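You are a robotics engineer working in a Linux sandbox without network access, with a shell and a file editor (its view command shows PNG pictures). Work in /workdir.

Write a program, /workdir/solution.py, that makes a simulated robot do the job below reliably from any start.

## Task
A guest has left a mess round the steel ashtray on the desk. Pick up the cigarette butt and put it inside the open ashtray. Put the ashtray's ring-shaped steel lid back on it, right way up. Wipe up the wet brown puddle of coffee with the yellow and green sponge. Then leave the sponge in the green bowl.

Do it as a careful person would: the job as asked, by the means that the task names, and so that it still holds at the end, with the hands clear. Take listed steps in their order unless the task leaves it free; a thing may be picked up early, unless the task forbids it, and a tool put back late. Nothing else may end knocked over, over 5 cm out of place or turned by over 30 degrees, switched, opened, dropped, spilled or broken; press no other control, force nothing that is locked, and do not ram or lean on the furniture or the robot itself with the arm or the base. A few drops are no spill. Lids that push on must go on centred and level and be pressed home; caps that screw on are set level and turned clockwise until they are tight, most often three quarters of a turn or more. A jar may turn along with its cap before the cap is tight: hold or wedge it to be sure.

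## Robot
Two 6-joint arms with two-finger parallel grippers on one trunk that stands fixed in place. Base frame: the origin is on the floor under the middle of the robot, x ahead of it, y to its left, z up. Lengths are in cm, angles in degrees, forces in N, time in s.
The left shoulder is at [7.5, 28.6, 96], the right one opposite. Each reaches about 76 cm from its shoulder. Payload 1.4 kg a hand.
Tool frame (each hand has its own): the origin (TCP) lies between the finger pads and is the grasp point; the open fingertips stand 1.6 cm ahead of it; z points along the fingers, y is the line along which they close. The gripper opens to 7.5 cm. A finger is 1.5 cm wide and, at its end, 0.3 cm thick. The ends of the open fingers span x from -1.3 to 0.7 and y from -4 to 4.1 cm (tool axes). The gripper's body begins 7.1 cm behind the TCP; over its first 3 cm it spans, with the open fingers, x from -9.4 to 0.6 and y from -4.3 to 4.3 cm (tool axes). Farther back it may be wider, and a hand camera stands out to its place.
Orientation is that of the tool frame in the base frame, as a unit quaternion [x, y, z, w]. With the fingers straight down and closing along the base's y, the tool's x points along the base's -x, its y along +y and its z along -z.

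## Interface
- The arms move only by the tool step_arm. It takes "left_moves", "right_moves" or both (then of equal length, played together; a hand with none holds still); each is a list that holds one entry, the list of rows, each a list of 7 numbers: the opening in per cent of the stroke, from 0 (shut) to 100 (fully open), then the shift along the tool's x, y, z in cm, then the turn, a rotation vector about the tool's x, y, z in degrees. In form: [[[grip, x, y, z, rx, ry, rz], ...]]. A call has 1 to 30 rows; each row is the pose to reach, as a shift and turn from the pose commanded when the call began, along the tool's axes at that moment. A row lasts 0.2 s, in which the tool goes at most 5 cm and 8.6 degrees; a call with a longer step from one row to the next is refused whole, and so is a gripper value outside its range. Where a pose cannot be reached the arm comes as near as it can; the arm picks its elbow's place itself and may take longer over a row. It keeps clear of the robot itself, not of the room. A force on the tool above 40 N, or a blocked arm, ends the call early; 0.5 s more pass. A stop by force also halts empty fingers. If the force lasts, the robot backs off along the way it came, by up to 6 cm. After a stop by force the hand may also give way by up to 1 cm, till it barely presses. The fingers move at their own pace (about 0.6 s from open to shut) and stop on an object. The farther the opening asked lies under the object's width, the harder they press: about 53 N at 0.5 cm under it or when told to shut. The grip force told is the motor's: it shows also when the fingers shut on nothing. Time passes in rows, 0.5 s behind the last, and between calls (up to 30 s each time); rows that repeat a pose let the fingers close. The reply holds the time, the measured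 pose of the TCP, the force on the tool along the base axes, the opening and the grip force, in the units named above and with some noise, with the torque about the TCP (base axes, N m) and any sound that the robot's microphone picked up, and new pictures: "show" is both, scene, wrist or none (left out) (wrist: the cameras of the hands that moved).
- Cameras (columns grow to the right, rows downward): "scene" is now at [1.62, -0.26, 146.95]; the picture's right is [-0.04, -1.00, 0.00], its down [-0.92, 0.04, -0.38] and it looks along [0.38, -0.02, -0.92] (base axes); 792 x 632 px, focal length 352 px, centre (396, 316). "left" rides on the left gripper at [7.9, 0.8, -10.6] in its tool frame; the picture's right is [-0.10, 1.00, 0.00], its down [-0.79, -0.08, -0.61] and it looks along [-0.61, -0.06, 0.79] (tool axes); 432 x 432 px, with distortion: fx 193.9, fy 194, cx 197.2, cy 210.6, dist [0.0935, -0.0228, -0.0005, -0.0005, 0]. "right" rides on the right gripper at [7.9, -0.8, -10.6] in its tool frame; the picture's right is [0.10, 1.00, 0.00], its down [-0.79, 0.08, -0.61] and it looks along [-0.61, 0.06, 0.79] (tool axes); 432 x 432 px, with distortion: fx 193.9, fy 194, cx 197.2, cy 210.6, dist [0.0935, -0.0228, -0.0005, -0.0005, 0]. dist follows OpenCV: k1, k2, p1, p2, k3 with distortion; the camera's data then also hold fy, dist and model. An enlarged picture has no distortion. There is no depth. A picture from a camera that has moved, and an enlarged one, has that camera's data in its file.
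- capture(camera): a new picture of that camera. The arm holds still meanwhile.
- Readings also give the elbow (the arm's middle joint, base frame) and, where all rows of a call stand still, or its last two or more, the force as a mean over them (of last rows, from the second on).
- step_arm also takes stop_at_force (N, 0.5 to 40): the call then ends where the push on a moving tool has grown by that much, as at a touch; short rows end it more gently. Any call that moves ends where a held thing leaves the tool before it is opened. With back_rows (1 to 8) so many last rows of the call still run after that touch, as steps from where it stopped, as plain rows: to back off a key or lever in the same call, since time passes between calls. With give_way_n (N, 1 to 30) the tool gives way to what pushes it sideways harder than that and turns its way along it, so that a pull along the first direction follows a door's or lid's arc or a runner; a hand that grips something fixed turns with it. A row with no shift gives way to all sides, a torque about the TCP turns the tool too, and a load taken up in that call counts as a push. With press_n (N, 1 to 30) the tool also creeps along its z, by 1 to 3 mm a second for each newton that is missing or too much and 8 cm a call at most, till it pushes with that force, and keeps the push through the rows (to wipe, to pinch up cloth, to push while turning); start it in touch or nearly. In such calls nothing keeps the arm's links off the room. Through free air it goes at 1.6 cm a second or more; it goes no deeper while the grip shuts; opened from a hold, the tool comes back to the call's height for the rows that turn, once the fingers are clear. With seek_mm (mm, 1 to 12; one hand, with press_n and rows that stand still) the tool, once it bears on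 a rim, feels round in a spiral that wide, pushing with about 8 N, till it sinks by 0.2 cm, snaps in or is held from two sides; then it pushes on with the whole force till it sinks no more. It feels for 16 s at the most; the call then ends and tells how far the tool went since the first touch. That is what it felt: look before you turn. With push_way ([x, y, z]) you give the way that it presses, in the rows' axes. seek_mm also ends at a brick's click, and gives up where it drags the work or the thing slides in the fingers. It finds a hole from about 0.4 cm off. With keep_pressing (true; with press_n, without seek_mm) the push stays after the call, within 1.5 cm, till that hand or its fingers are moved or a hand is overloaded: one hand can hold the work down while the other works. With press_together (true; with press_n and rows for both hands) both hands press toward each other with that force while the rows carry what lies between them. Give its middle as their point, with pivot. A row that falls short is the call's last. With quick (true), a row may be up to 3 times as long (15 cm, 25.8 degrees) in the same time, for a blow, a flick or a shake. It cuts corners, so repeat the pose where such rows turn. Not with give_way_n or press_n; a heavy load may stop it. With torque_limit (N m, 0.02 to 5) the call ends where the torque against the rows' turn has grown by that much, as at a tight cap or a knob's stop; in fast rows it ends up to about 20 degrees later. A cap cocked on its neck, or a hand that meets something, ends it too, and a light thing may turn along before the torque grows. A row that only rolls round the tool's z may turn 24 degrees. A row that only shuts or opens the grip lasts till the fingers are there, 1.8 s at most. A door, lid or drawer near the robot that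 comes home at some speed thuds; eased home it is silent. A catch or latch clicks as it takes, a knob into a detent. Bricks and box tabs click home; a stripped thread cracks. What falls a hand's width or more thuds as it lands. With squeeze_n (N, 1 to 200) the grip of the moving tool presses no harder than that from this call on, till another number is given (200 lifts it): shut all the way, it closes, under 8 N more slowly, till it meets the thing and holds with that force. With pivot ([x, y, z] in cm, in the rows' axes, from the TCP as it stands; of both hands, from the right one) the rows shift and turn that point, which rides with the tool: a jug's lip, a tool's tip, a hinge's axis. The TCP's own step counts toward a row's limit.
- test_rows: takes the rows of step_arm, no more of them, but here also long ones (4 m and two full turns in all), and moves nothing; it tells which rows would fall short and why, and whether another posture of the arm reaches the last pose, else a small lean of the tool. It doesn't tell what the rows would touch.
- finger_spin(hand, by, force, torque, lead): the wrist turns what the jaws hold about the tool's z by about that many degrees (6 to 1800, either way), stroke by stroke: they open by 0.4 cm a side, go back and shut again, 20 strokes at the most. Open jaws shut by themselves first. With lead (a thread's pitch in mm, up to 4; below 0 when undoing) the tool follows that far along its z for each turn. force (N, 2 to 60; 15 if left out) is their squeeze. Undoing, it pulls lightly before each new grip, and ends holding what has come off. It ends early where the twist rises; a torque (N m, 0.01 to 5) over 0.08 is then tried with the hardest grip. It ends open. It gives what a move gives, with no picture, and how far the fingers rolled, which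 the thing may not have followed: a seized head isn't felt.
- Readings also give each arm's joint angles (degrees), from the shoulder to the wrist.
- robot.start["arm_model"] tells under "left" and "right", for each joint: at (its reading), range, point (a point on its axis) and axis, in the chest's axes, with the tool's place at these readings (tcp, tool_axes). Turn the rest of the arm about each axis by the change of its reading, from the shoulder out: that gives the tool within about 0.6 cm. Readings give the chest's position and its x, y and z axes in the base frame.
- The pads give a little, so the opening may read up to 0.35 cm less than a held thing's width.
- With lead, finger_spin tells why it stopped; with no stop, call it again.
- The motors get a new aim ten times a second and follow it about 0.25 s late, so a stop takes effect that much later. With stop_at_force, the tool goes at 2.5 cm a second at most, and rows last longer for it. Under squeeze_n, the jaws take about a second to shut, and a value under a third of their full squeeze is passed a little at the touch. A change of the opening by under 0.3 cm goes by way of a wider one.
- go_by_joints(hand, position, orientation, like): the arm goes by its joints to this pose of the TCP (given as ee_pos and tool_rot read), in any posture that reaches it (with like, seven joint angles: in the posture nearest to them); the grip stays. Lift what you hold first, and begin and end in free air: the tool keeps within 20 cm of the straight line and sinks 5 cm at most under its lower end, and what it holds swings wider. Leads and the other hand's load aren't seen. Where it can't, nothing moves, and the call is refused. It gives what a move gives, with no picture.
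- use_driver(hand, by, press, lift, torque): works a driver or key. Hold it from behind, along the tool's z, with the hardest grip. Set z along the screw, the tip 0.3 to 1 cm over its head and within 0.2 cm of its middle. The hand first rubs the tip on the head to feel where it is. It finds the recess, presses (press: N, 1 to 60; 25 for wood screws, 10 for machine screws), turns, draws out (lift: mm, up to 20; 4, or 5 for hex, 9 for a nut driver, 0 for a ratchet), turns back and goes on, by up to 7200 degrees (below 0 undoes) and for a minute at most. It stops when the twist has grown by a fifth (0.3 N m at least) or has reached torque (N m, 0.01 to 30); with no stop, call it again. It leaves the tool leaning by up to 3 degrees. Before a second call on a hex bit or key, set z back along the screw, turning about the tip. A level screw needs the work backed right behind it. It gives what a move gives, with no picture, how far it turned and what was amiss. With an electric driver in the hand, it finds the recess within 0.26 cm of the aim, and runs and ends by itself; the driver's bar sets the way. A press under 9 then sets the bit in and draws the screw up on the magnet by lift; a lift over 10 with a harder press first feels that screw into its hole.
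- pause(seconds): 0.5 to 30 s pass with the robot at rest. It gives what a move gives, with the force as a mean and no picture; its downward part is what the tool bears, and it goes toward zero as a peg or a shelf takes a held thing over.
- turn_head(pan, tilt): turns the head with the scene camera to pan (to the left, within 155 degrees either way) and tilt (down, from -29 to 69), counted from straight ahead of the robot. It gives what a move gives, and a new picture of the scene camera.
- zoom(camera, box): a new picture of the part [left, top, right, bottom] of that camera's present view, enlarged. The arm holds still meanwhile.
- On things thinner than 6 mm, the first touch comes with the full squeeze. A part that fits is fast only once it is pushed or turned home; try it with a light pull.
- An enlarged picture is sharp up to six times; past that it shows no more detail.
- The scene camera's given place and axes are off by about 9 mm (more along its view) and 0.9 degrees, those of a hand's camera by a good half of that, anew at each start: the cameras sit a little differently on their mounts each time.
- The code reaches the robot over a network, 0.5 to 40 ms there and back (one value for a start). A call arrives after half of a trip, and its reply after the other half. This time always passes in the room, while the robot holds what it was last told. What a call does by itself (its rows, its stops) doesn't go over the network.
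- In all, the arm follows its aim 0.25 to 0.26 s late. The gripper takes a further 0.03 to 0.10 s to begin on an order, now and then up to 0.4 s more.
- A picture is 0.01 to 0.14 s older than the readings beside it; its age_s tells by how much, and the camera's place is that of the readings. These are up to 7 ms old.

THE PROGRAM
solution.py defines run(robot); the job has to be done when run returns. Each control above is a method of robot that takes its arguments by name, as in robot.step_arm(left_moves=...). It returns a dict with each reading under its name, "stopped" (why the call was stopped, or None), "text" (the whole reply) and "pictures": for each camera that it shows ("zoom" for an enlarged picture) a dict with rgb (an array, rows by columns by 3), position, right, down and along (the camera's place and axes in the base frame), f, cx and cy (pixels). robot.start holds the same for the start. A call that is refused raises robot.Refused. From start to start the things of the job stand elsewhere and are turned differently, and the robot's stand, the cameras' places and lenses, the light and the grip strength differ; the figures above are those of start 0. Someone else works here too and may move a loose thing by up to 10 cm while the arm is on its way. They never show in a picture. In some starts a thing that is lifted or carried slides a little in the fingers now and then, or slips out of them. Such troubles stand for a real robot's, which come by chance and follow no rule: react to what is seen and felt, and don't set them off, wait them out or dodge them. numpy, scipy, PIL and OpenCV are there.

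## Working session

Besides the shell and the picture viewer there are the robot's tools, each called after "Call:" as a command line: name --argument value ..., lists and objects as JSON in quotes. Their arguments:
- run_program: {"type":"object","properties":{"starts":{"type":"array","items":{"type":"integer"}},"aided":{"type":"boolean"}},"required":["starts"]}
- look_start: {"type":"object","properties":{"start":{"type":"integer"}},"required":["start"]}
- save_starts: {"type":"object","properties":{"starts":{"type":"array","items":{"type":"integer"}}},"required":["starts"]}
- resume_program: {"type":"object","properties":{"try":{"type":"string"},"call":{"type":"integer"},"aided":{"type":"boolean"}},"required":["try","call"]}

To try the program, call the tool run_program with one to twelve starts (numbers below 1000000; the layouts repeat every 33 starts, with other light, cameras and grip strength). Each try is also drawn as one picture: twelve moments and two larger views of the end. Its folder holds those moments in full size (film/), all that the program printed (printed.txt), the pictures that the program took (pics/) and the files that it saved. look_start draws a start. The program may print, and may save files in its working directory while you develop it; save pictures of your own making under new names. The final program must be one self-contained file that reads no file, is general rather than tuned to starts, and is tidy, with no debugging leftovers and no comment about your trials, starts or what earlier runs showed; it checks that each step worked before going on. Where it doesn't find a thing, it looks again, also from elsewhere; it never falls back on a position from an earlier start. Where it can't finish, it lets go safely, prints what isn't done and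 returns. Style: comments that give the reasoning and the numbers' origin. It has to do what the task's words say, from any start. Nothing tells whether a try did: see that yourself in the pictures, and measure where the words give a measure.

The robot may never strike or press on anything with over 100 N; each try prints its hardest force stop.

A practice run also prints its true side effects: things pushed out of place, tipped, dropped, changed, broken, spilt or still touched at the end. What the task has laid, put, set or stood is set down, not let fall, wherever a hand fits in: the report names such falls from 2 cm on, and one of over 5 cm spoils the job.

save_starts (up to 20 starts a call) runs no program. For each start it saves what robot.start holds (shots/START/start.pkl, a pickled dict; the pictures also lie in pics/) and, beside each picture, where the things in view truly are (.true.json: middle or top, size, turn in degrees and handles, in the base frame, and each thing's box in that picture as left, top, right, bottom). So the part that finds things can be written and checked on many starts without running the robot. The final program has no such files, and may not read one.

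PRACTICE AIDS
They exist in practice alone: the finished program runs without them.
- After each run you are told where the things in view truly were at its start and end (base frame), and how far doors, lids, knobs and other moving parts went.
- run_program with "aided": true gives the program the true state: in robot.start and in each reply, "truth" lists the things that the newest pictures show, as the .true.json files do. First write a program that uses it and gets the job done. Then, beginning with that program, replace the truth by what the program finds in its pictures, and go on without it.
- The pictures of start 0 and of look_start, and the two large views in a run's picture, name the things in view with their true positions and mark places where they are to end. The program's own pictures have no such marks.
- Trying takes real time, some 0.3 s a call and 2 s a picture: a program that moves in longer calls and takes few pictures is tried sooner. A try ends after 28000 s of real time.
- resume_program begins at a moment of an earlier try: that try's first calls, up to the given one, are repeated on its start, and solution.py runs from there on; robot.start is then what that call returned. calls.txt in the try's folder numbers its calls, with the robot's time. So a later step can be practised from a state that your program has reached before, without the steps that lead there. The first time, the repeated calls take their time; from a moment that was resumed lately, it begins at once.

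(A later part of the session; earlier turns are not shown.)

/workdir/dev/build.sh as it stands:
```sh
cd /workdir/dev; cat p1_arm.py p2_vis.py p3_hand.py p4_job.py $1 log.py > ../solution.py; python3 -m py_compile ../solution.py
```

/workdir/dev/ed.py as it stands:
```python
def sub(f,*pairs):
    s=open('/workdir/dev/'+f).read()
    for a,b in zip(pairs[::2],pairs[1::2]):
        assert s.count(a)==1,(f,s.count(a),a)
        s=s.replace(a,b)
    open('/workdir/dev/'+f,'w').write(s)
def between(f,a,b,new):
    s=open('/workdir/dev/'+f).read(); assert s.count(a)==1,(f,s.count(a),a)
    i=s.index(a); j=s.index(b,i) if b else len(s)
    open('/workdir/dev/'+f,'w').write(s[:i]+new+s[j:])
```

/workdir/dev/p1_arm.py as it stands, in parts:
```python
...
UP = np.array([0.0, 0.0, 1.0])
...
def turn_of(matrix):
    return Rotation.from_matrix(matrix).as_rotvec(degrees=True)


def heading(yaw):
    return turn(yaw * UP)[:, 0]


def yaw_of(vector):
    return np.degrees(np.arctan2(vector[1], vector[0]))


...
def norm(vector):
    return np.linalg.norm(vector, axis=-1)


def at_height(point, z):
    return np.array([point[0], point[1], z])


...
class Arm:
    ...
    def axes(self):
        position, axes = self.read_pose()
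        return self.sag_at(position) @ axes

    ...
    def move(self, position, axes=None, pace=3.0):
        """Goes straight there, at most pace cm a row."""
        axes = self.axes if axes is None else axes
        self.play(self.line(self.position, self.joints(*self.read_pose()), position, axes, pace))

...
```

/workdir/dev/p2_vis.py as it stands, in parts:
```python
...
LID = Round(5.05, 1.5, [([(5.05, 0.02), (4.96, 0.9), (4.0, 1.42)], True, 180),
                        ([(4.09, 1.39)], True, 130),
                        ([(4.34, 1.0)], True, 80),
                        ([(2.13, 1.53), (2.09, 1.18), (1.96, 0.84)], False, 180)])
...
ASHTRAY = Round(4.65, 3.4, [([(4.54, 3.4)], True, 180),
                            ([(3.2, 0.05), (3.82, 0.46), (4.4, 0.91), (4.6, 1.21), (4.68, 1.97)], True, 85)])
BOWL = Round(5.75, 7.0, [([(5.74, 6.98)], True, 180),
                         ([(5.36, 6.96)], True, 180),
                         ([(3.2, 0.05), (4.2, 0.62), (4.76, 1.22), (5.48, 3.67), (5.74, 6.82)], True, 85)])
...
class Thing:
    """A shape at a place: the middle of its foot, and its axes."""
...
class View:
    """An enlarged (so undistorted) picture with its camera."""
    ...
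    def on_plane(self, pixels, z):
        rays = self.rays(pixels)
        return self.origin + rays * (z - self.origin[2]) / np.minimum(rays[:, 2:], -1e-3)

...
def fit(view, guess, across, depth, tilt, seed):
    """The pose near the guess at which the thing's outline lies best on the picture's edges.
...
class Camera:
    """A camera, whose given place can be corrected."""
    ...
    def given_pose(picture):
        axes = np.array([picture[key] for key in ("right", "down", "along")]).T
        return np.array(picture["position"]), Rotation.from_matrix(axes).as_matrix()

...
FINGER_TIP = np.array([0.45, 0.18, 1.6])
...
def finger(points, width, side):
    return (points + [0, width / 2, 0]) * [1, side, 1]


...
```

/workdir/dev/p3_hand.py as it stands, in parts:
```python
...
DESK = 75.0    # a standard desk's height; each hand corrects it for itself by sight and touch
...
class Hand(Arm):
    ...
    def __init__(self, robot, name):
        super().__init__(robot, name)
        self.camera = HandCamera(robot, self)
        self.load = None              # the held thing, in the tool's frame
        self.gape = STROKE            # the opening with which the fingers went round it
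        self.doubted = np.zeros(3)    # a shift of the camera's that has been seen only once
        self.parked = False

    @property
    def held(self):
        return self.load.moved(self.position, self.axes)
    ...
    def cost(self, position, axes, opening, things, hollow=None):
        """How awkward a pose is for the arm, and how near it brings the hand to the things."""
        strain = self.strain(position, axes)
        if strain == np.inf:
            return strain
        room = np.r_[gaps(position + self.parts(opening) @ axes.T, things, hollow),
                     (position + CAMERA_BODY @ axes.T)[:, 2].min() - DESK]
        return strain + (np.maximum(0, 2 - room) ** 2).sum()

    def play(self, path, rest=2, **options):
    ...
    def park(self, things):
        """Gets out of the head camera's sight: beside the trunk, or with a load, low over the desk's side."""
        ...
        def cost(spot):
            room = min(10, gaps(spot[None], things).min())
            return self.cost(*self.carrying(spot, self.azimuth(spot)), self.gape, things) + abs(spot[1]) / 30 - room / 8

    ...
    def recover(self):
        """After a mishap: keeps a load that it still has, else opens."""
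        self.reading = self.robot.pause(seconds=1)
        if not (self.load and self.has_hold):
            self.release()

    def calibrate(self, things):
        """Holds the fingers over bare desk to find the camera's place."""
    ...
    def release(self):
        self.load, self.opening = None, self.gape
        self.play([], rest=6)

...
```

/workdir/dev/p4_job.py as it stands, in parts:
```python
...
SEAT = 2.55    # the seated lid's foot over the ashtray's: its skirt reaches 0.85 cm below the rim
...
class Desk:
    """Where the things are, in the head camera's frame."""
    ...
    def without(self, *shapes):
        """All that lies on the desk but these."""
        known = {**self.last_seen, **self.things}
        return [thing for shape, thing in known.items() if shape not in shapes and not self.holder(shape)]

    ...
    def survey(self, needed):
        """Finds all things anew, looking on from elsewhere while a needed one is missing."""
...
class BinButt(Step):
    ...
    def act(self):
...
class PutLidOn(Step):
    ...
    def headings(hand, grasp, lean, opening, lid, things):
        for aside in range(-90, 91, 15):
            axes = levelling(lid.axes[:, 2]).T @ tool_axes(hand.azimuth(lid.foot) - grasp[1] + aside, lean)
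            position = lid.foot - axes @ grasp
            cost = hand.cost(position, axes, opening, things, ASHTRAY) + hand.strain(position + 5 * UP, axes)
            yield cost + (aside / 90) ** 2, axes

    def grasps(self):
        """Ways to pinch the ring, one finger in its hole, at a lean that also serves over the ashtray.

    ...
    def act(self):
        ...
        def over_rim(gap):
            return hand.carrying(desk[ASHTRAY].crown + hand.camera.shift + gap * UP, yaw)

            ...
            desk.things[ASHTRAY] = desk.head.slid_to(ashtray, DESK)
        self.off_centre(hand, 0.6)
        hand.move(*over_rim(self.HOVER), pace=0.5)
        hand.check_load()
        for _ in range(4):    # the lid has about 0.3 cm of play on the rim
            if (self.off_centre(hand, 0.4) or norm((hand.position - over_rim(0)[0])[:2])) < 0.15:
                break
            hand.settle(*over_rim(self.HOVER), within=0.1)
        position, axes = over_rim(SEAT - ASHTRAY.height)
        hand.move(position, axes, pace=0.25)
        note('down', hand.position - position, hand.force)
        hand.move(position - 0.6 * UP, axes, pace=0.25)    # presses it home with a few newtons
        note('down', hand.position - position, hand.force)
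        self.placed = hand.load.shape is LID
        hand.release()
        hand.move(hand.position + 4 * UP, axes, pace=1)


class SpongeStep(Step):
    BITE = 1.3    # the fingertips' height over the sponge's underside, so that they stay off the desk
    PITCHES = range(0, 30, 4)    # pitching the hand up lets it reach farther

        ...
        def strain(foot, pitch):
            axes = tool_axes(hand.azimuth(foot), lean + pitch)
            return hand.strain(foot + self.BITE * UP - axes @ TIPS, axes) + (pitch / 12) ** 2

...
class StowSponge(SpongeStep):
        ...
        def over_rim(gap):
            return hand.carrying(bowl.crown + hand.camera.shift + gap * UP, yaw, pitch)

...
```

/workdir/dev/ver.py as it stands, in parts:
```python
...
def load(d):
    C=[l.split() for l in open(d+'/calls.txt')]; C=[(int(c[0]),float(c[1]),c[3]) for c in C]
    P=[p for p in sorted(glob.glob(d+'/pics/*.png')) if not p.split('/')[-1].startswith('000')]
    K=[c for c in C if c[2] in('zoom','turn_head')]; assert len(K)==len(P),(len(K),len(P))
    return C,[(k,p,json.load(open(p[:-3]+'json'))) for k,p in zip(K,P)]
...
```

View /workdir/dev/b.png

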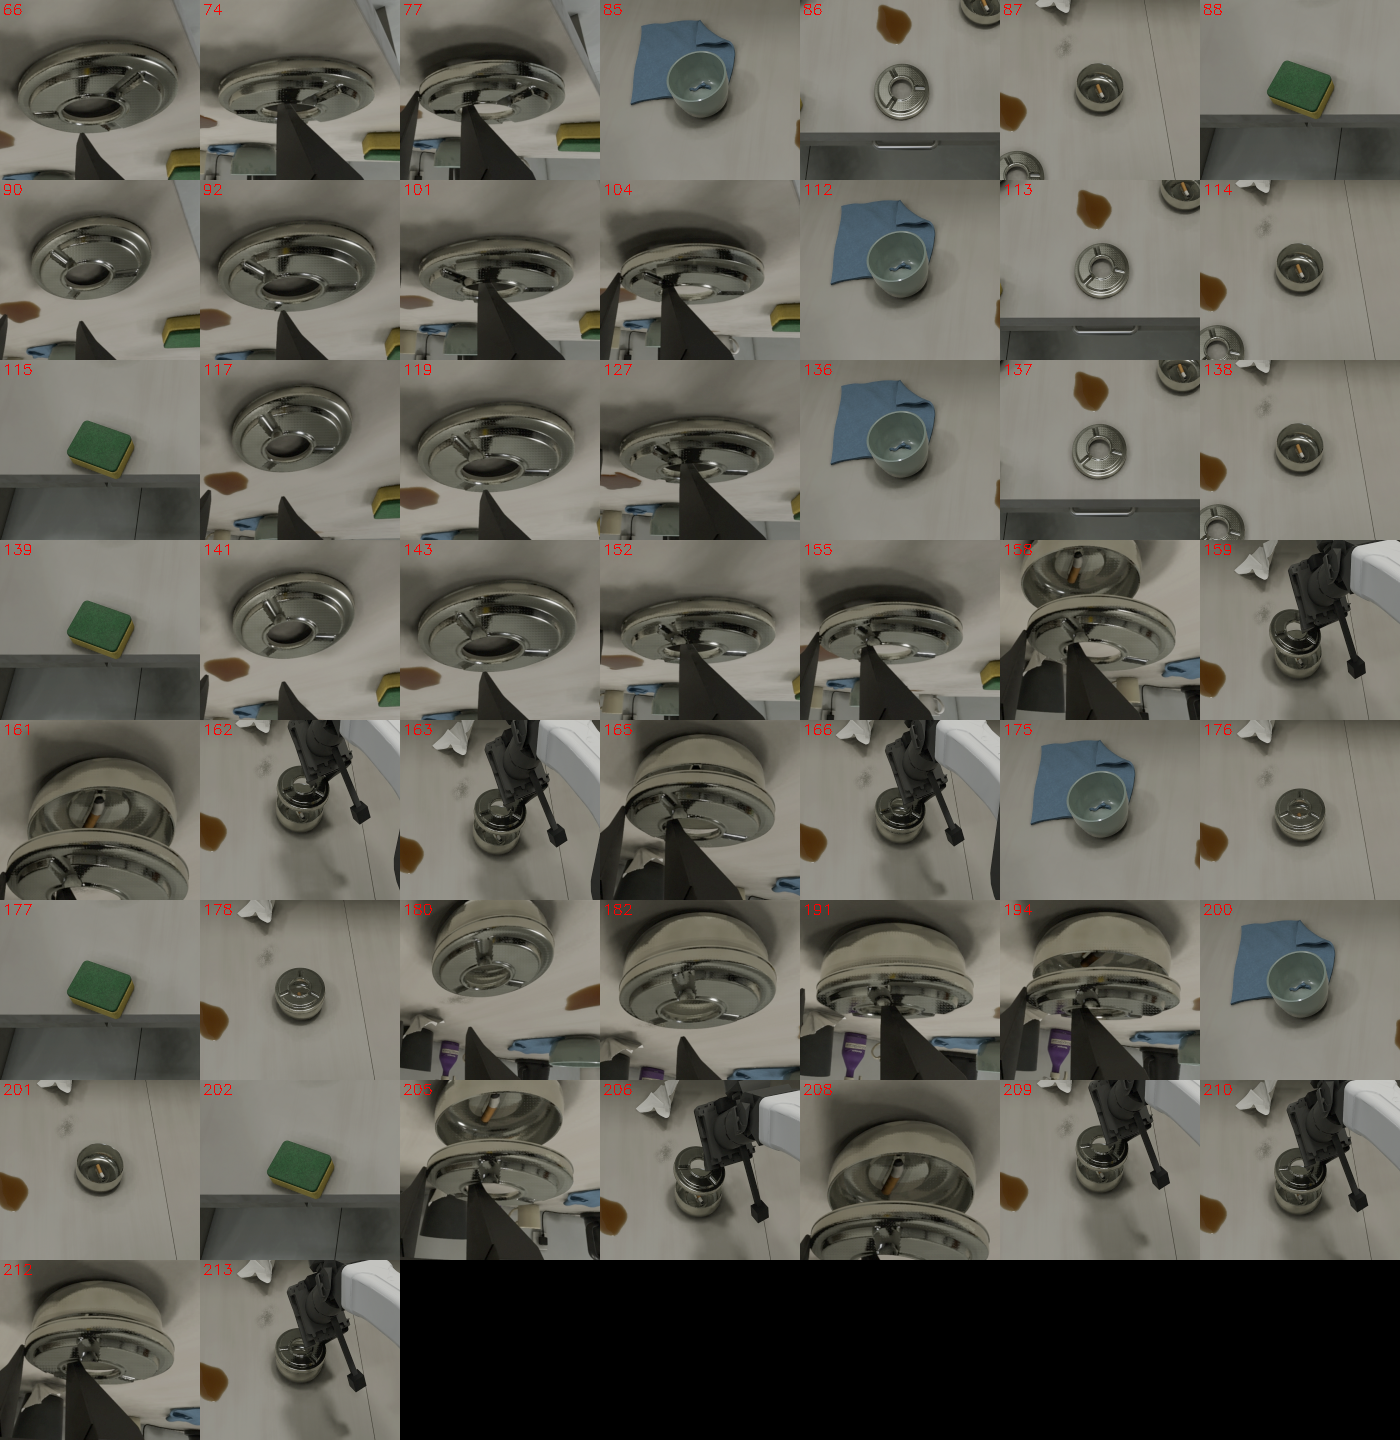

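```bash
cd /workdir/dev; cat > ../solution.py <<'EOF'
def run(robot):
    r = robot.turn_head(pan=0, tilt=55)
    for t in r['truth']:
        if 'ashtray' in t['name']: print(t['name'], t['centre'], t.get('tilt'))
EOF
cat > off.py <<'EOF'
from ver import *
np.set_printoptions(precision=2,suppress=True,linewidth=200)
note=lambda *a:None
exec(open('p1_arm.py').read()+open('p2_vis.py').read())
def view(z):
    p=dict(z[2]); p['rgb']=cv2.imread(z[1])[...,::-1]
    return View(p,*Camera.given_pose(p),np.zeros(2,np.float32))
def go(run,call,shape,z):
    C,Z=load('/workdir/runs/'+run); v=view(next(x for x in Z if x[0][0]==call))
    g=Thing(shape,at_height(v.on_plane([[396,316]],z+shape.height/2)[0],z))
    t=fit(v,g,.8,2,3,0); t=fit(v,Thing(shape,t.foot),.5,2,3,0); print(run,call,t.foot,np.degrees(t.axes[:2,2]),round(t.score,2))
if __name__=='__main__':
    for c,s,z in ((11,BOWL,75),(12,LID,75),(13,ASHTRAY,75),(65,LID,75),(66,ASHTRAY,75),(104,LID,77.55),(108,LID,77.55)): go('039_start200',c,s,z)
    for c,s,z in ((137,LID,75),(138,ASHTRAY,75),(176,LID,77.55),(178,LID,77.55)): go('039_start207',c,s,z)
EOF
python3 off.py
```

```text
039_start200 11 [53.89 17.29 74.54] [-0.49  0.1 ] 0.83
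039_start200 12 [34.64 -6.59 74.06] [ 0.35 -0.27] 0.8
039_start200 13 [ 53.51 -24.4   74.15] [-0.36 -0.42] 0.73
039_start200 65 [34.62 -6.59 74.09] [ 0.46 -0.03] 0.8
039_start200 66 [ 53.43 -24.39  74.27] [-0.22  0.07] 0.75
039_start200 104 [ 54.1  -24.53  76.84] [4.88 1.02] 0.65
039_start200 108 [ 54.04 -24.5   76.92] [5.02 1.11] 0.66
039_start207 137 [47.    4.28 75.64] [ 0.2 -0.3] 0.77
039_start207 138 [ 63.21 -11.69  75.74] [-0.58 -0.52] 0.77
039_start207 176 [ 64.02 -11.5   78.29] [-0.86  4.36] 0.71
039_start207 178 [ 64.16 -11.54  78.13] [-1.28  4.58] 0.71
```

Call:
resume_program --try "039_start200" --call 100 --aided true

```text
start 200: the program ran to its end; ended at 133 s after 1 calls; force stops 0; side effects: sponge was laid on the spill, not wiped over it; picture: runs/040_start200/film.png
truly, at the start (base frame, cm): cigarette butt middle [47.2, -13.3, 75.4], turned 76.0 degrees; corner ashtray middle [53.3, -23.8, 76.7], turned 17.0 degrees; corner ashtray lid middle [34.2, -6.2, 75.7], turned 143.0 degrees; sponge middle [33.1, 11.8, 76.6]; slop bowl middle [53.5, 18.0, 78.5], turned 111.0 degrees; middle desk drawer middle [48.0, -1.5, 63.8], slid to 0.0 (shut 0.0, open 29.0)
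truly, at the end (base frame, cm): corner ashtray middle [53.3, -23.8, 76.7], turned 17.0 degrees; corner ashtray lid middle [53.6, -23.8, 78.7], turned 110.0 degrees; sponge middle [33.1, 11.8, 76.6]; slop bowl middle [53.5, 18.0, 78.5], turned 111.0 degrees; yellow flask middle [3.7, -60.7, 82.8], turned 180.0 degrees; right desk drawer middle [48.4, -41.2, 64.1], slid to 0.0 (shut 0.0, open 29.0)
truly, parts that move: middle desk drawer slides from 0 (shut) to 290 (open) mm: 0 at the start, 0 to 0 on the way, 0 at the end; right desk drawer slides from 0 (shut) to 290 (open) mm: 0 at the start, 0 to 0 on the way, 0 at the end
corner ashtray [53.3, -23.8, 76.7] 0
corner ashtray lid [53.6, -23.8, 78.7] 5
```

Call:
resume_program --try "039_start207" --call 172 --aided true

```text
start 207: the program ran to its end; ended at 249 s after 1 calls; force stops 0; side effects: sponge was laid on the spill, not wiped over it; picture: runs/041_start207/film.png
truly, at the start (base frame, cm): cigarette butt middle [40.6, -28.0, 75.4], turned -125.0 degrees; corner ashtray middle [62.8, -12.3, 76.7], turned 91.0 degrees; corner ashtray lid middle [44.2, 4.9, 75.7], turned -32.0 degrees; sponge middle [41.8, 26.8, 76.6]; slop bowl middle [67.7, 28.3, 78.7], turned 100.0 degrees; yellow flask middle [13.7, -55.7, 82.8], turned 180.0 degrees; lid middle [7.6, -65.9, 84.0], turned -130.0 degrees; crumpled tissue middle [11.4, -63.4, 73.9], its own corners [[9.7, -59.6, 76.3], [13.9, -59.4, 73.8], [14.9, -65.7, 75.7], [11.1, -66.8, 77.2]], 55% lying open; talc bottle middle [7.6, -65.9, 78.3], turned -130.0 degrees; black case lid middle [6.2, -70.9, 80.8], turned to -0.0 degrees (shut 0.0, open 120.0); black flip-top case middle [6.2, -70.9, 75.7], turned 180.0 degrees
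truly, at the end (base frame, cm): cigarette butt middle [63.3, -12.6, 75.8], turned -165.0 degrees; corner ashtray middle [63.3, -12.2, 76.7], turned 91.0 degrees; corner ashtray lid middle [63.3, -11.9, 78.7], turned -127.0 degrees; sponge middle [41.8, 26.8, 76.6]; slop bowl middle [67.7, 28.3, 78.7], turned 100.0 degrees; flask cap middle [13.7, -55.7, 92.6], turned 180.0 degrees; yellow flask middle [13.7, -55.7, 82.8], turned 180.0 degrees
truly, parts that move: black case lid turns from 0 (shut) to 120 (open) degrees: -0 at the start, -0 to -0 on the way, -0 at the end; right desk drawer slides from 0 (shut) to 290 (open) mm: 0 at the start, 0 to 0 on the way, 0 at the end; middle desk drawer slides from 0 (shut) to 290 (open) mm: 0 at the start, 0 to 0 on the way, 0 at the end
corner ashtray [63.3, -12.2, 76.7] 0
corner ashtray lid [63.3, -11.9, 78.7] 6
```

```bash
cd /workdir/dev; cat x_lid.py; cat hov.py; python3 hov.py 2>&1 | tail -8; cat slips2.py | head -30
```

```text
def run(robot):
    import pickle
    now = robot.start
    s = pickle.load(open('/workdir/runs/012_start4/log.pkl','rb'))[0][2]
    for p in s['pictures'].values(): p['rgb']=cv2.imdecode(p.pop('png'),1)
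    robot.start = s
    desk = Desk(robot)
    desk.head.advance = -0.06
    desk.things[ASHTRAY] = Thing(ASHTRAY, [62.0, 0, 75])
    for h in desk.hands:
        h.parked = True; h.reading = robot.pause(seconds=0.5); h.command = h.read_pose()
        h.reading = robot.go_by_joints(hand=h.name, position=(h.position+[0,0,1]).tolist(), orientation=h.reading[h.name+'_tool_rot']); h.command=(h.command[0]+[0,0,1],h.command[1])
    print(achieve(PutLidOn(desk), robot))
import sys,glob,re,numpy as np
G=[]
for d in sorted(sum([glob.glob('/workdir/runs/%s_*'%a) for a in sys.argv[1:]],[])):
    try: L=open(d+'/notes.txt').read().splitlines()
    except: continue
    ash=None; hov=[]; out=[]
    for i,l in enumerate(L):
        m=re.search(r'fit \d+ (\w+) (\w+).*true \[(.*?)\] (\S+)',l)
        if m:
            p=np.array(eval('['+m[3]+']'))
            if m[1]=='ashtray' and m[2]=='hand': ash=p; hov=[]
            if m[1]=='lid' and ash is not None and 78.6<p[2]<81 and np.hypot(*(p-ash)[:2])<2: hov.append((m[2],p-ash,m[4]))
        if ' down ' in l and hov:
            hs=[h for h in hov if h[0]=='head']
            nxt=next((x for x in L[i:] if 'lid on? [' in x),'')
            ok=nxt.endswith(' 0.0')
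            g=[round(float(h[1][2])-1.6-.85,1) for h in hov]
            G.append((g[0],min(g),len(hs),ok))
            if not ok or min(g)<0.2 or len(hs)>2: print(d[14:],'gaps',g,'tilts',[h[2] for h in hov],'last',np.round(hov[-1][1][:2],1),ok)
            hov=[]
G=np.array(G,float); print(len(G),'first gap',G[:,0].mean().round(2),G[:,0].std().round(2),np.percentile(G[:,0],[0,5,50,95,100]),'min',np.percentile(G[:,1],[0,5,25,50]),'looks',np.bincount(G[:,2].astype(int)),'ok',G[:,3].mean())
Traceback (most recent call last):
  File "/workdir/dev/hov.py", line 21, in <module>
    G=np.array(G,float); print(len(G),'first gap',G[:,0].mean().round(2),G[:,0].std().round(2),np.percentile(G[:,0],[0,5,50,95,100]),'min',np.percentile(G[:,1],[0,5,25,50]),'looks',np.bincount(G[:,2].astype(int)),'ok',G[:,3].mean())
                                                  ~^^^^^
IndexError: too many indices for array: array is 1-dimensional, but 2 were indexed
import glob,re,sys,numpy as np,pickle
rows=[]
for f in sorted(glob.glob('/workdir/runs/0[12]*/notes.txt')):
    if f[14:17] in ('015','025'): continue
    cur='?'; tilt=0
    for l in open(f):
        if ' plan ' in l:
            cur=l.split()[2]
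            if cur=='lid':
                j=[float(x) for x in l[l.rindex('[')+1:l.rindex(']')].split()]
                lean=np.degrees(np.arccos(np.cos(np.radians(180-sum(j[1:4])))*np.cos(np.radians(j[4]))))
        if 'handover' in l: cur='h'
        if 'lid hand' in l and 'true' in l: tilt=int(l.split()[-1])
        if ' take ' in l and cur=='lid': rows.append([f[14:-10],lean,tilt,float(l.split()[2]),0])
        if cur=='lid' and 'TROUBLE' in l and ('left the tool' in l or 'slipped' in l or 'shifted' in l): rows[-1][-1]=1
for name,sel in (('upright',lambda r:r[2]<5),('upturned',lambda r:r[2]>170)):
    for a,b in ((0,22),(22,28),(28,34),(34,60)):
        S=[r for r in rows if sel(r) and a<=r[1]<b]
        print(name,a,b,len(S),'slips',sum(r[4] for r in S),[r[0] for r in S if r[4]])
```

```bash
cd /workdir/dev; python3 hov.py '02[6-9]' '03*'; sed -i 's/0\[12\]\*/0[123]*/' slips2.py; python3 slips2.py | cut -c1-400; cat x_grip.py; cat slips.py | head -30
```

```text
027_start70 gaps [0.4, 0.4, 0.1] tilts ['1', '1', '1'] last [0.  0.2] True
029_start73 gaps [0.3, 0.1, 0.5] tilts ['3', '2', '2'] last [ 0.  -0.2] True
029_start74 gaps [0.1, 0.0] tilts ['4', '4'] last [ 0.1 -0.2] False
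029_start77 gaps [0.0, 0.0, 0.1] tilts ['0', '0', '0'] last [0. 0.] True
029_start79 gaps [0.5, 0.5, 0.4, 0.6] tilts ['1', '1', '1', '1'] last [-0.1 -0.1] True
030_start101 gaps [-0.1, -0.1, -0.2] tilts ['1', '1', '1'] last [ 0.  -0.2] True
030_start103 gaps [0.3, 0.3, 0.3, 0.3, 0.5] tilts ['1', '1', '2', '2', '2'] last [ 0.  -0.1] False
030_start81 gaps [0.1, 0.1] tilts ['1', '1'] last [-0.2 -0.1] True
030_start82 gaps [0.1, 0.1] tilts ['1', '1'] last [-0.2  0. ] True
030_start99 gaps [0.3, 0.3, 0.5, 0.3] tilts ['1', '1', '0', '1'] last [-0.1 -0.1] True
031_start106 gaps [0.6, 0.6, 0.8, 0.8] tilts ['1', '1', '0', '0'] last [ 0.2 -0.1] True
032_start118 gaps [0.8, 0.8, 0.8, 0.8] tilts ['1', '1', '1', '1'] last [-0.1  0. ] True
55 first gap 0.53 0.26 [-0.1  0.1  0.5  0.9  0.9] min [-0.2   0.07  0.3   0.5 ] looks [ 0 24 26  4  1] ok 0.9636363636363636
upright 0 22 65 slips 11 ['011_start0', '014_start11', '021_start50', '023_start66', '030_start100', '030_start101', '030_start101', '030_start99', '031_start105', '031_start110', '037_start57']
upright 22 28 26 slips 3 ['029_start73', '029_start77', '031_start107']
upright 28 34 18 slips 0 []
upright 34 60 34 slips 5 ['011_start3', '023_start67', '024_start69', '024_start69', '026_start69']
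upturned 0 22 15 slips 1 ['026_start71']
upturned 22 28 4 slips 1 ['026_start67']
upturned 28 34 11 slips 7 ['023_start71', '023_start71', '023_start71', '023_start71', '023_start71', '023_start71', '023_start71']
upturned 34 60 17 slips 12 ['023_start69', '023_start69', '023_start69', '024_start69', '024_start69', '024_start69', '024_start69', '024_start69', '024_start69', '024_start69', '024_start69', '024_start69']


def run(robot):
    desk = Desk(robot)
    step = PutLidOn(desk)
    desk.survey(step.needs)
    for squeeze, deep in [(28,0),(10,0),(50,0),(10,1),(28,1),(50,1)]*2:
        try:
            lid = desk[LID]
            hand, grasp, axes, opening = choose(step.grasps())
            hand.approach(lid.foot + 5 * UP - axes @ grasp, axes, opening, desk.without())
            for height, unsure in ((3, 1.2), (2, 0.4)):
                position = hand.sight(lid, unsure, level=True).foot - axes @ grasp
                hand.move(position + height * UP, axes, pace=0.8)
            hand.move(position + 0.8 * UP, axes, pace=0.6)
            hand.lower(position + (-0.6 if deep else 0.3) * UP, axes, step=0.2)
            seen = hand.sight(lid, 0.4)
            off = seen.foot - hand.position - hand.axes @ grasp
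            hand.take(seen, 0, squeeze, 2.5, 3.9)
            home = hand.position; res = []
            try:
                for d in ([0,0,1.6],[-3,-5,1.8],[0,0,1.8],[-3,-5,1.8],[0,0,1.8]):
                    hand.move(home + d, axes, pace=0.8 if not res else 2)
                    hand.check_load()
                    res.append('%.2f/%.2f/%.2f' % (hand.load.foot[2], hand.load.axes[1,2], hand.width))
                hand.move(home + 0.1 * UP, axes, pace=0.5)
            finally:
                note('RESULT', squeeze, deep, off[2], *res)
            hand.release()
            hand.move(hand.position + 4 * UP, axes, pace=1)
        except Trouble as t:
            note('TROUBLE', t)
            hand.recover(); desk.fresh = False; desk.survey(step.needs)
import glob,re,sys
fs=sorted(glob.glob('/workdir/runs/%s*/notes.txt'%sys.argv[1]))
for f in fs:
    cur='?'; seq=[]
    for l in open(f):
        if ' plan ' in l: cur=l.split()[2]
        if ' take ' in l: seq.append(' '+cur[0])
        if 'TROUBLE' in l and ('left the tool' in l or 'slipped' in l or 'shifted' in l): seq.append('!')
    if '!' in seq: print(f[14:-10],''.join(seq))
print(len(fs))
```

```bash
cd /workdir/dev; python3 - <<'EOF'
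from ed import *
sub('p4_job.py',
"""        position, axes = over_rim(SEAT - ASHTRAY.height)
        hand.move(position, axes, pace=0.25)
        note('down', hand.position - position, hand.force)
        hand.move(position - 0.6 * UP, axes, pace=0.25)    # presses it home with a few newtons
        note('down', hand.position - position, hand.force)
        self.placed = hand.load.shape is LID
        hand.release()
        hand.move(hand.position + 4 * UP, axes, pace=1)
""",
"""        self.seat(hand, *over_rim(SEAT - ASHTRAY.height))

    def seat(self, hand, position, axes):
        """Lowers the lid, jiggles it by twice its play in case its skirt has met the rim, and presses it home."""
        hand.move(position, axes, pace=0.25)
        note('down', hand.position - position, hand.force)
        for angle in range(0, 361, 90):
            hand.move(position + 0.5 * heading(yaw_of(axes[:, 1]) + angle) - 0.2 * UP, axes, pace=0.3)
            note('jiggle', hand.position - position, hand.force)
        hand.move(position - 0.6 * UP, axes, pace=0.25)    # the soft arm makes this a few newtons
        note('down', hand.position - position, hand.force)
        self.placed = hand.load.shape is LID
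        hand.release()
        hand.move(hand.position + 4 * UP, axes, pace=1)
""",
"""            cost = hand.cost(position, axes, opening, things, ASHTRAY) + hand.strain(position + 5 * UP, axes)
            yield cost + (aside / 90) ** 2, axes
""",
"""            cost = hand.cost(position, axes, opening, things, ASHTRAY) + hand.strain(position + 5 * UP, axes)
            # Beside the low edge of a leaning lid, the desk stops the outer finger short of the skirt.
            short = DESK - (position + axes @ finger(FINGER_TIP, opening, -np.sign(grasp[1])))[2]
            yield cost + (aside / 90) ** 2 + (max(0, short) / 0.12) ** 2, axes
""")
sub('p3_hand.py',
"""        self.parked = False

    @property
    def held""",
"""        self.mishaps = []             # poses at which it missed or lost a thing
        self.parked = False

    @property
    def held""",
'''"""How awkward a pose is for the arm, and how near it brings the hand to the things."""''',
'''"""How awkward a pose is for the arm, how near it brings the hand to the things, and how often it failed."""''',
"""        return strain + (np.maximum(0, 2 - room) ** 2).sum()
""",
"""        failures = sum(norm(position - p) < 3 and norm(turn_of(axes.T @ a)) < 20 for p, a in self.mishaps)
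        return strain + (np.maximum(0, 2 - room) ** 2).sum() + failures
""",
"""        if not (self.load and self.has_hold):
            self.release()
""",
"""        if not (self.load and self.has_hold):
            self.mishaps.append((self.position - self.camera.shift, self.axes))
            self.release()
""")
EOF
cat > x_jig.py <<'EOF'


_seat = PutLidOn.seat
_mode = {}
def _s(self, hand, position, axes):
    position = position + _mode['off']
    if _mode['jig']: return _seat(self, hand, position, axes)
    hand.move(position, axes, pace=0.25)
    hand.move(position - 0.6 * UP, axes, pace=0.25)
    self.placed = True
    hand.release()
    hand.move(hand.position + 4 * UP, axes, pace=1)
PutLidOn.seat = _s
def run(robot):
    desk = Desk(robot)
    step = PutLidOn(desk)
    rnd = np.random.default_rng(int(abs(robot.start['left_ee_pos'][0]) * 100))
    def truth():
        T = {t['name']: t for t in robot.zoom(camera='scene', box=[0, 0, 792, 632])['truth']}
        return np.array(T['corner ashtray']['centre']), np.array(T['corner ashtray lid']['centre']), T['corner ashtray lid']['tilt']
    a0 = None
    for k, (jig, e) in enumerate([(1, .4), (0, .4), (1, .4), (1, .4), (1, .4), (1, 0)]):
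        if k != 1: ang = rnd.uniform(0, 360)
        _mode.update(jig=jig, off=e * heading(ang))
        step.placed = False
        for go in range(6):
            try:
                desk.fresh = False
                desk.survey(step.needs)
                if a0 is None: a0 = truth()[0]
                step.act()
            except Trouble as t:
                note('TROUBLE', t)
                for hand in desk.hands:
                    if not hand.parked: hand.recover()
            if step.placed: break
        for hand in desk.hands: hand.park(desk.without())
        a, l, tilt = truth()
        note('RESULT', jig, e, round(ang), 'lid', l - a, tilt, 'moved', a - a0); a0 = a
EOF
sh build.sh x_jig.py
```

```text
  File "<stdin>", line 12
    """        self.seat(hand, *over_rim(SEAT - ASHTRAY.height))
    ^^^^^^^^^^^^^^^^^^^^^^^^^^^^^^^^^^^^^^^^^^^^^^^^^^^^^^^^^^^^
SyntaxError: invalid syntax. Perhaps you forgot a comma?
```

Call:
run_program --starts '[200,207,24,64,201,86]' --aided true

```text
start 200: the program crashed; ended at 0 s after 0 calls; force stops 0; side effects: sponge was laid on the spill, not wiped over it; picture: runs/042_start200/film.png
truly, at the start (base frame, cm): cigarette butt middle [47.2, -13.3, 75.4], turned 76.0 degrees; corner ashtray middle [53.3, -23.8, 76.7], turned 17.0 degrees; corner ashtray lid middle [34.2, -6.2, 75.7], turned 143.0 degrees; sponge middle [33.1, 11.8, 76.6]; slop bowl middle [53.5, 18.0, 78.5], turned 111.0 degrees; middle desk drawer middle [48.0, -1.5, 63.8], slid to 0.0 (shut 0.0, open 29.0)
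truly, at the end (base frame, cm): cigarette butt middle [47.2, -13.3, 75.4], turned 76.0 degrees; corner ashtray middle [53.3, -23.8, 76.7], turned 17.0 degrees; corner ashtray lid middle [34.2, -6.2, 75.7], turned 143.0 degrees; sponge middle [33.1, 11.8, 76.6]; slop bowl middle [53.5, 18.0, 78.5], turned 111.0 degrees; middle desk drawer middle [48.0, -1.5, 63.8], slid to 0.0 (shut 0.0, open 29.0)
truly, parts that move: middle desk drawer slides from 0 (shut) to 290 (open) mm: 0 at the start, 0 to 0 on the way, 0 at the end
Traceback (most recent call last):
  File "solution.py", line 1542, in <module>
    _seat = PutLidOn.seat
            ^^^^^^^^^^^^^
AttributeError: type object 'PutLidOn' has no attribute 'seat'

start 207: the program crashed; ended at 0 s after 0 calls; force stops 0; side effects: sponge was laid on the spill, not wiped over it; picture: runs/042_start207/film.png
truly, at the start (base frame, cm): cigarette butt middle [40.6, -28.0, 75.4], turned -125.0 degrees; corner ashtray middle [62.8, -12.3, 76.7], turned 91.0 degrees; corner ashtray lid middle [44.2, 4.9, 75.7], turned -32.0 degrees; sponge middle [41.8, 26.8, 76.6]; slop bowl middle [67.7, 28.3, 78.7], turned 100.0 degrees; yellow flask middle [13.7, -55.7, 82.8], turned 180.0 degrees; lid middle [7.6, -65.9, 84.0], turned -130.0 degrees; crumpled tissue middle [11.4, -63.4, 73.9], its own corners [[9.7, -59.6, 76.3], [13.9, -59.4, 73.8], [14.9, -65.7, 75.7], [11.1, -66.8, 77.2]], 55% lying open; talc bottle middle [7.6, -65.9, 78.3], turned -130.0 degrees; black case lid middle [6.2, -70.9, 80.8], turned to -0.0 degrees (shut 0.0, open 120.0); black flip-top case middle [6.2, -70.9, 75.7], turned 180.0 degrees
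truly, at the end (base frame, cm): cigarette butt middle [40.6, -28.0, 75.4], turned -125.0 degrees; corner ashtray middle [62.8, -12.3, 76.7], turned 91.0 degrees; corner ashtray lid middle [44.2, 4.9, 75.7], turned -32.0 degrees; sponge middle [41.8, 26.8, 76.6]; slop bowl middle [67.7, 28.3, 78.7], turned 100.0 degrees; yellow flask middle [13.7, -55.7, 82.8], turned 180.0 degrees; lid middle [7.6, -65.9, 84.0], turned -130.0 degrees; crumpled tissue middle [11.4, -63.4, 73.9], its own corners [[9.7, -59.6, 76.3], [13.9, -59.4, 73.8], [14.9, -65.7, 75.7], [11.1, -66.8, 77.2]], 55% lying open; talc bottle middle [7.6, -65.9, 78.3], turned -130.0 degrees; black case lid middle [6.2, -70.9, 80.8], turned to -0.0 degrees (shut 0.0, open 120.0); black flip-top case middle [6.2, -70.9, 75.7], turned 180.0 degrees
truly, parts that move: black case lid turns from 0 (shut) to 120 (open) degrees: -0 at the start, -0 to -0 on the way, -0 at the end
Traceback (most recent call last):
  File "solution.py", line 1542, in <module>
    _seat = PutLidOn.seat
            ^^^^^^^^^^^^^
AttributeError: type object 'PutLidOn' has no attribute 'seat'

start 24: the program crashed; ended at 0 s after 0 calls; force stops 0; side effects: sponge was laid on the spill, not wiped over it; picture: runs/042_start24/film.png
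truly, at the start (base frame, cm): cigarette butt middle [39.2, -36.8, 75.4], turned -68.0 degrees; corner ashtray middle [41.2, -17.7, 76.7], turned 18.0 degrees; corner ashtray lid middle [37.9, 0.0, 75.7], turned -16.0 degrees; sponge middle [38.6, 16.1, 76.6]; slop bowl middle [62.8, 23.4, 78.7], turned 176.0 degrees
truly, at the end (base frame, cm): cigarette butt middle [39.2, -36.8, 75.4], turned -68.0 degrees; corner ashtray middle [41.2, -17.7, 76.7], turned 18.0 degrees; corner ashtray lid middle [37.9, 0.0, 75.7], turned -16.0 degrees; sponge middle [38.6, 16.1, 76.6]; slop bowl middle [62.8, 23.4, 78.7], turned 176.0 degrees
Traceback (most recent call last):
  File "solution.py", line 1542, in <module>
    _seat = PutLidOn.seat
            ^^^^^^^^^^^^^
AttributeError: type object 'PutLidOn' has no attribute 'seat'

start 64: the program crashed; ended at 0 s after 0 calls; force stops 0; side effects: sponge was laid on the spill, not wiped over it; picture: runs/042_start64/film.png
truly, at the start (base frame, cm): cigarette butt middle [36.2, -26.7, 75.4], turned 168.0 degrees; corner ashtray middle [58.6, -23.0, 76.7], turned 122.0 degrees; corner ashtray lid middle [38.9, -12.5, 75.7], turned 122.0 degrees; sponge middle [39.1, 19.5, 76.6]; slop bowl middle [63.1, 23.3, 78.7], turned -177.0 degrees
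truly, at the end (base frame, cm): cigarette butt middle [36.2, -26.7, 75.4], turned 168.0 degrees; corner ashtray middle [58.6, -23.0, 76.7], turned 122.0 degrees; corner ashtray lid middle [38.9, -12.5, 75.7], turned 122.0 degrees; sponge middle [39.1, 19.5, 76.6]; slop bowl middle [63.1, 23.3, 78.7], turned -177.0 degrees
Traceback (most recent call last):
  File "solution.py", line 1542, in <module>
    _seat = PutLidOn.seat
            ^^^^^^^^^^^^^
AttributeError: type object 'PutLidOn' has no attribute 'seat'

start 201: the program crashed; ended at 0 s after 0 calls; force stops 0; side effects: sponge was laid on the spill, not wiped over it; picture: runs/042_start201/film.png
truly, at the start (base frame, cm): cigarette butt middle [49.0, -21.8, 75.4], turned -25.0 degrees; corner ashtray middle [66.5, -21.1, 76.7], turned 169.0 degrees; corner ashtray lid middle [41.5, -13.0, 75.7], turned -178.0 degrees; sponge middle [39.2, 14.7, 76.6]; slop bowl middle [51.6, 14.2, 78.5], turned -90.0 degrees; middle desk drawer middle [53.0, -11.5, 63.8], slid to 0.0 (shut 0.0, open 29.0)
truly, at the end (base frame, cm): cigarette butt middle [49.0, -21.8, 75.4], turned -25.0 degrees; corner ashtray middle [66.5, -21.1, 76.7], turned 169.0 degrees; corner ashtray lid middle [41.5, -13.0, 75.7], turned -178.0 degrees; sponge middle [39.2, 14.7, 76.6]; slop bowl middle [51.6, 14.2, 78.5], turned -90.0 degrees; middle desk drawer middle [53.0, -11.5, 63.8], slid to 0.0 (shut 0.0, open 29.0)
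truly, parts that move: middle desk drawer slides from 0 (shut) to 290 (open) mm: 0 at the start, 0 to 0 on the way, 0 at the end
Traceback (most recent call last):
  File "solution.py", line 1542, in <module>
    _seat = PutLidOn.seat
            ^^^^^^^^^^^^^
AttributeError: type object 'PutLidOn' has no attribute 'seat'

start 86: the program crashed; ended at 0 s after 0 calls; force stops 0; side effects: sponge was laid on the spill, not wiped over it; picture: runs/042_start86/film.png
truly, at the start (base frame, cm): cigarette butt middle [36.9, -11.5, 75.4], turned 12.0 degrees; corner ashtray middle [53.9, -6.7, 76.7], turned 77.0 degrees; corner ashtray lid middle [38.2, -2.1, 75.7], turned 68.0 degrees; sponge middle [38.9, 16.7, 76.6]; slop bowl middle [49.2, 30.7, 78.5], turned -151.0 degrees
truly, at the end (base frame, cm): cigarette butt middle [36.9, -11.5, 75.4], turned 12.0 degrees; corner ashtray middle [53.9, -6.7, 76.7], turned 77.0 degrees; corner ashtray lid middle [38.2, -2.1, 75.7], turned 68.0 degrees; sponge middle [38.9, 16.7, 76.6]; slop bowl middle [49.2, 30.7, 78.5], turned -151.0 degrees
Traceback (most recent call last):
  File "solution.py", line 1542, in <module>
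    _seat = PutLidOn.seat
            ^^^^^^^^^^^^^
AttributeError: type object 'PutLidOn' has no attribute 'seat'
```

```bash
cd /workdir/runs; grep 'RESULT\|TROUBLE\|Error' 042_*/notes.txt | sed 's/.notes.txt//' | cut -c1-130
```

```text
grep: 042_*/notes.txt: No such file or directory
```

```bash
cd /workdir/dev; python3 - <<'EOF'
from ed import *
sub('p4_job.py',
'''        position, axes = over_rim(SEAT - ASHTRAY.height)
        hand.move(position, axes, pace=0.25)
        note('down', hand.position - position, hand.force)
        hand.move(position - 0.6 * UP, axes, pace=0.25)    # presses it home with a few newtons
        note('down', hand.position - position, hand.force)
        self.placed = hand.load.shape is LID
        hand.release()
        hand.move(hand.position + 4 * UP, axes, pace=1)
''',
'''        self.seat(hand, *over_rim(SEAT - ASHTRAY.height))

    def seat(self, hand, position, axes):
        """Lowers the lid, jiggles it by twice its play in case its skirt has met the rim, and presses it home."""
        hand.move(position, axes, pace=0.25)
        note('down', hand.position - position, hand.force)
        for angle in range(0, 361, 90):
            hand.move(position + 0.5 * heading(yaw_of(axes[:, 1]) + angle) - 0.2 * UP, axes, pace=0.3)
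            note('jiggle', hand.position - position, hand.force)
        hand.move(position - 0.6 * UP, axes, pace=0.25)    # the soft arm makes this a few newtons
        note('down', hand.position - position, hand.force)
        self.placed = hand.load.shape is LID
        hand.release()
        hand.move(hand.position + 4 * UP, axes, pace=1)
''',
'''            cost = hand.cost(position, axes, opening, things, ASHTRAY) + hand.strain(position + 5 * UP, axes)
            yield cost + (aside / 90) ** 2, axes
''',
'''            cost = hand.cost(position, axes, opening, things, ASHTRAY) + hand.strain(position + 5 * UP, axes)
            # Beside the low edge of a leaning lid, the desk stops the outer finger short of the skirt.
            short = DESK - (position + axes @ finger(FINGER_TIP, opening, -np.sign(grasp[1])))[2]
            yield cost + (aside / 90) ** 2 + (max(0, short) / 0.12) ** 2, axes
''')
sub('p3_hand.py',
'''        self.parked = False

    @property
    def held''',
'''        self.mishaps = []             # poses at which it missed or lost a thing
        self.parked = False

    @property
    def held''',
'''"""How awkward a pose is for the arm, and how near it brings the hand to the things."""''',
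'''"""How awkward a pose is for the arm, how near it brings the hand to the things, and how often it failed."""''',
'''        return strain + (np.maximum(0, 2 - room) ** 2).sum()
''',
'''        failures = sum(norm(position - p) < 3 and norm(turn_of(axes.T @ a)) < 20 for p, a in self.mishaps)
        return strain + (np.maximum(0, 2 - room) ** 2).sum() + failures
''',
'''        if not (self.load and self.has_hold):
            self.release()
''',
'''        if not (self.load and self.has_hold):
            self.mishaps.append((self.position - self.camera.shift, self.axes))
            self.release()
''')
EOF
sh build.sh x_jig.py; python3 -c "import runpy; runpy.run_path('/workdir/solution.py'); print('loads')"
```

```text
loads
```

Call:
run_program --starts '[200,207,24,64,86]' --aided true

```text
start 200: the program ran to its end; ended at 440 s after 334 calls; force stops 0; side effects: sponge was laid on the spill, not wiped over it; picture: runs/043_start200/film.png
truly, at the start (base frame, cm): cigarette butt middle [47.2, -13.3, 75.4], turned 76.0 degrees; corner ashtray middle [53.3, -23.8, 76.7], turned 17.0 degrees; corner ashtray lid middle [34.2, -6.2, 75.7], turned 143.0 degrees; sponge middle [33.1, 11.8, 76.6]; slop bowl middle [53.5, 18.0, 78.5], turned 111.0 degrees; middle desk drawer middle [48.0, -1.5, 63.8], slid to 0.0 (shut 0.0, open 29.0)
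truly, at the end (base frame, cm): cigarette butt middle [47.2, -13.3, 75.4], turned 76.0 degrees; corner ashtray middle [53.9, -24.2, 76.7], turned -5.0 degrees; corner ashtray lid middle [54.1, -24.2, 78.3], turned 107.0 degrees; sponge middle [33.1, 11.8, 76.6]; slop bowl middle [53.5, 18.0, 78.5], turned 111.0 degrees; yellow flask middle [3.7, -60.7, 82.8], turned 180.0 degrees; right desk drawer middle [48.4, -41.2, 64.1], slid to 0.0 (shut 0.0, open 29.0)
truly, parts that move: middle desk drawer slides from 0 (shut) to 290 (open) mm: 0 at the start, 0 to 0 on the way, 0 at the end; right desk drawer slides from 0 (shut) to 290 (open) mm: 0 at the start, 0 to 0 on the way, 0 at the end

start 207: the program ran to its end; ended at 541 s after 371 calls; force stops 0; side effects: sponge was laid on the spill, not wiped over it; picture: runs/043_start207/film.png
truly, at the start (base frame, cm): cigarette butt middle [40.6, -28.0, 75.4], turned -125.0 degrees; corner ashtray middle [62.8, -12.3, 76.7], turned 91.0 degrees; corner ashtray lid middle [44.2, 4.9, 75.7], turned -32.0 degrees; sponge middle [41.8, 26.8, 76.6]; slop bowl middle [67.7, 28.3, 78.7], turned 100.0 degrees; yellow flask middle [13.7, -55.7, 82.8], turned 180.0 degrees; lid middle [7.6, -65.9, 84.0], turned -130.0 degrees; crumpled tissue middle [11.4, -63.4, 73.9], its own corners [[9.7, -59.6, 76.3], [13.9, -59.4, 73.8], [14.9, -65.7, 75.7], [11.1, -66.8, 77.2]], 55% lying open; talc bottle middle [7.6, -65.9, 78.3], turned -130.0 degrees; black case lid middle [6.2, -70.9, 80.8], turned to -0.0 degrees (shut 0.0, open 120.0); black flip-top case middle [6.2, -70.9, 75.7], turned 180.0 degrees
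truly, at the end (base frame, cm): cigarette butt middle [40.6, -28.0, 75.4], turned -125.0 degrees; corner ashtray middle [61.4, -11.2, 76.7], turned 116.0 degrees; corner ashtray lid middle [61.9, -10.9, 78.8], turned -6.0 degrees; sponge middle [41.8, 26.8, 76.6]; slop bowl middle [67.7, 28.3, 78.7], turned 100.0 degrees; middle desk drawer middle [58.0, 3.5, 63.8], slid to 0.0 (shut 0.0, open 29.0); used napkin middle [87.7, -5.6, 77.0], its own corners [[80.5, -6.0, 78.7], [87.1, 0.7, 75.3], [95.0, -5.5, 75.1], [89.2, -8.9, 82.4]], 58% lying open; right desk drawer middle [58.4, -36.2, 64.1], slid to 0.0 (shut 0.0, open 29.0); table bin middle [103.5, 1.0, 82.5], turned 180.0 degrees
truly, parts that move: black case lid turns from 0 (shut) to 120 (open) degrees: -0 at the start, -0 to -0 on the way, -0 at the end; right desk drawer slides from 0 (shut) to 290 (open) mm: 0 at the start, 0 to 0 on the way, 0 at the end; middle desk drawer slides from 0 (shut) to 290 (open) mm: 0 at the start, 0 to 0 on the way, 0 at the end; socket switch turns from -7 (shut) to 7 (open) degrees: -7 at the start, -7 to -7 on the way, -7 at the end; left dressing drawer slides from 0 (shut) to 115 (open) mm: 0 at the start, 0 to 0 on the way, 0 at the end
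CRASH Trouble('the right arm fell short')

start 24: the program ran to its end; ended at 564 s after 413 calls; force stops 0; side effects: ashtray was pushed out of place; sponge was laid on the spill, not wiped over it; picture: runs/043_start24/film.png
truly, at the start (base frame, cm): cigarette butt middle [39.2, -36.8, 75.4], turned -68.0 degrees; corner ashtray middle [41.2, -17.7, 76.7], turned 18.0 degrees; corner ashtray lid middle [37.9, 0.0, 75.7], turned -16.0 degrees; sponge middle [38.6, 16.1, 76.6]; slop bowl middle [62.8, 23.4, 78.7], turned 176.0 degrees
truly, at the end (base frame, cm): cigarette butt middle [38.5, -38.6, 75.4], turned -60.0 degrees; corner ashtray middle [45.4, -38.5, 76.7], turned 39.0 degrees; corner ashtray lid middle [45.3, -38.6, 78.3], turned -3.0 degrees; sponge middle [38.6, 16.1, 76.6]; slop bowl middle [62.8, 23.4, 78.7], turned 176.0 degrees; yellow flask middle [8.7, -60.7, 82.8], turned 180.0 degrees
truly, parts that move: right desk drawer slides from 0 (shut) to 290 (open) mm: 0 at the start, 0 to 0 on the way, 0 at the end; middle desk drawer slides from 0 (shut) to 290 (open) mm: 0 at the start, 0 to 0 on the way, 0 at the end; socket switch turns from -7 (shut) to 7 (open) degrees: -7 at the start, -7 to -7 on the way, -7 at the end

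start 64: the program ran to its end; ended at 438 s after 325 calls; force stops 0; side effects: sponge was laid on the spill, not wiped over it; picture: runs/043_start64/film.png
truly, at the start (base frame, cm): cigarette butt middle [36.2, -26.7, 75.4], turned 168.0 degrees; corner ashtray middle [58.6, -23.0, 76.7], turned 122.0 degrees; corner ashtray lid middle [38.9, -12.5, 75.7], turned 122.0 degrees; sponge middle [39.1, 19.5, 76.6]; slop bowl middle [63.1, 23.3, 78.7], turned -177.0 degrees
truly, at the end (base frame, cm): cigarette butt middle [36.2, -26.7, 75.4], turned 168.0 degrees; corner ashtray middle [59.0, -24.0, 76.7], turned 122.0 degrees; corner ashtray lid middle [58.9, -23.9, 78.3], turned 116.0 degrees; sponge middle [39.1, 19.5, 76.6]; slop bowl middle [63.1, 23.3, 78.7], turned -177.0 degrees; flask cap middle [8.7, -60.7, 92.6], turned 180.0 degrees; yellow flask middle [8.7, -60.7, 82.8], turned 180.0 degrees
truly, parts that move: right desk drawer slides from 0 (shut) to 290 (open) mm: 0 at the start, 0 to 0 on the way, 0 at the end; middle desk drawer slides from 0 (shut) to 290 (open) mm: 0 at the start, 0 to 0 on the way, 0 at the end; socket switch turns from -7 (shut) to 7 (open) degrees: -7 at the start, -7 to -7 on the way, -7 at the end

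start 86: the program ran to its end; ended at 492 s after 360 calls; force stops 0; side effects: sponge was laid on the spill, not wiped over it; picture: runs/043_start86/film.png
truly, at the start (base frame, cm): cigarette butt middle [36.9, -11.5, 75.4], turned 12.0 degrees; corner ashtray middle [53.9, -6.7, 76.7], turned 77.0 degrees; corner ashtray lid middle [38.2, -2.1, 75.7], turned 68.0 degrees; sponge middle [38.9, 16.7, 76.6]; slop bowl middle [49.2, 30.7, 78.5], turned -151.0 degrees
truly, at the end (base frame, cm): cigarette butt middle [36.9, -11.5, 75.4], turned 12.0 degrees; corner ashtray middle [56.3, -7.5, 76.7], turned 77.0 degrees; corner ashtray lid middle [56.4, -7.4, 78.3], turned 58.0 degrees; sponge middle [38.9, 16.7, 76.6]; slop bowl middle [49.2, 30.7, 78.5], turned -151.0 degrees; yellow flask middle [8.7, -55.7, 82.8], turned 180.0 degrees
truly, parts that move: right desk drawer slides from 0 (shut) to 290 (open) mm: 0 at the start, 0 to 0 on the way, 0 at the end; middle desk drawer slides from 0 (shut) to 290 (open) mm: 0 at the start, 0 to 0 on the way, 0 at the end; socket switch turns from -7 (shut) to 7 (open) degrees: -7 at the start, -7 to -7 on the way, -7 at the end; black case lid turns from 0 (shut) to 120 (open) degrees: -0 at the start, -0 to -0 on the way, -0 at the end
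```

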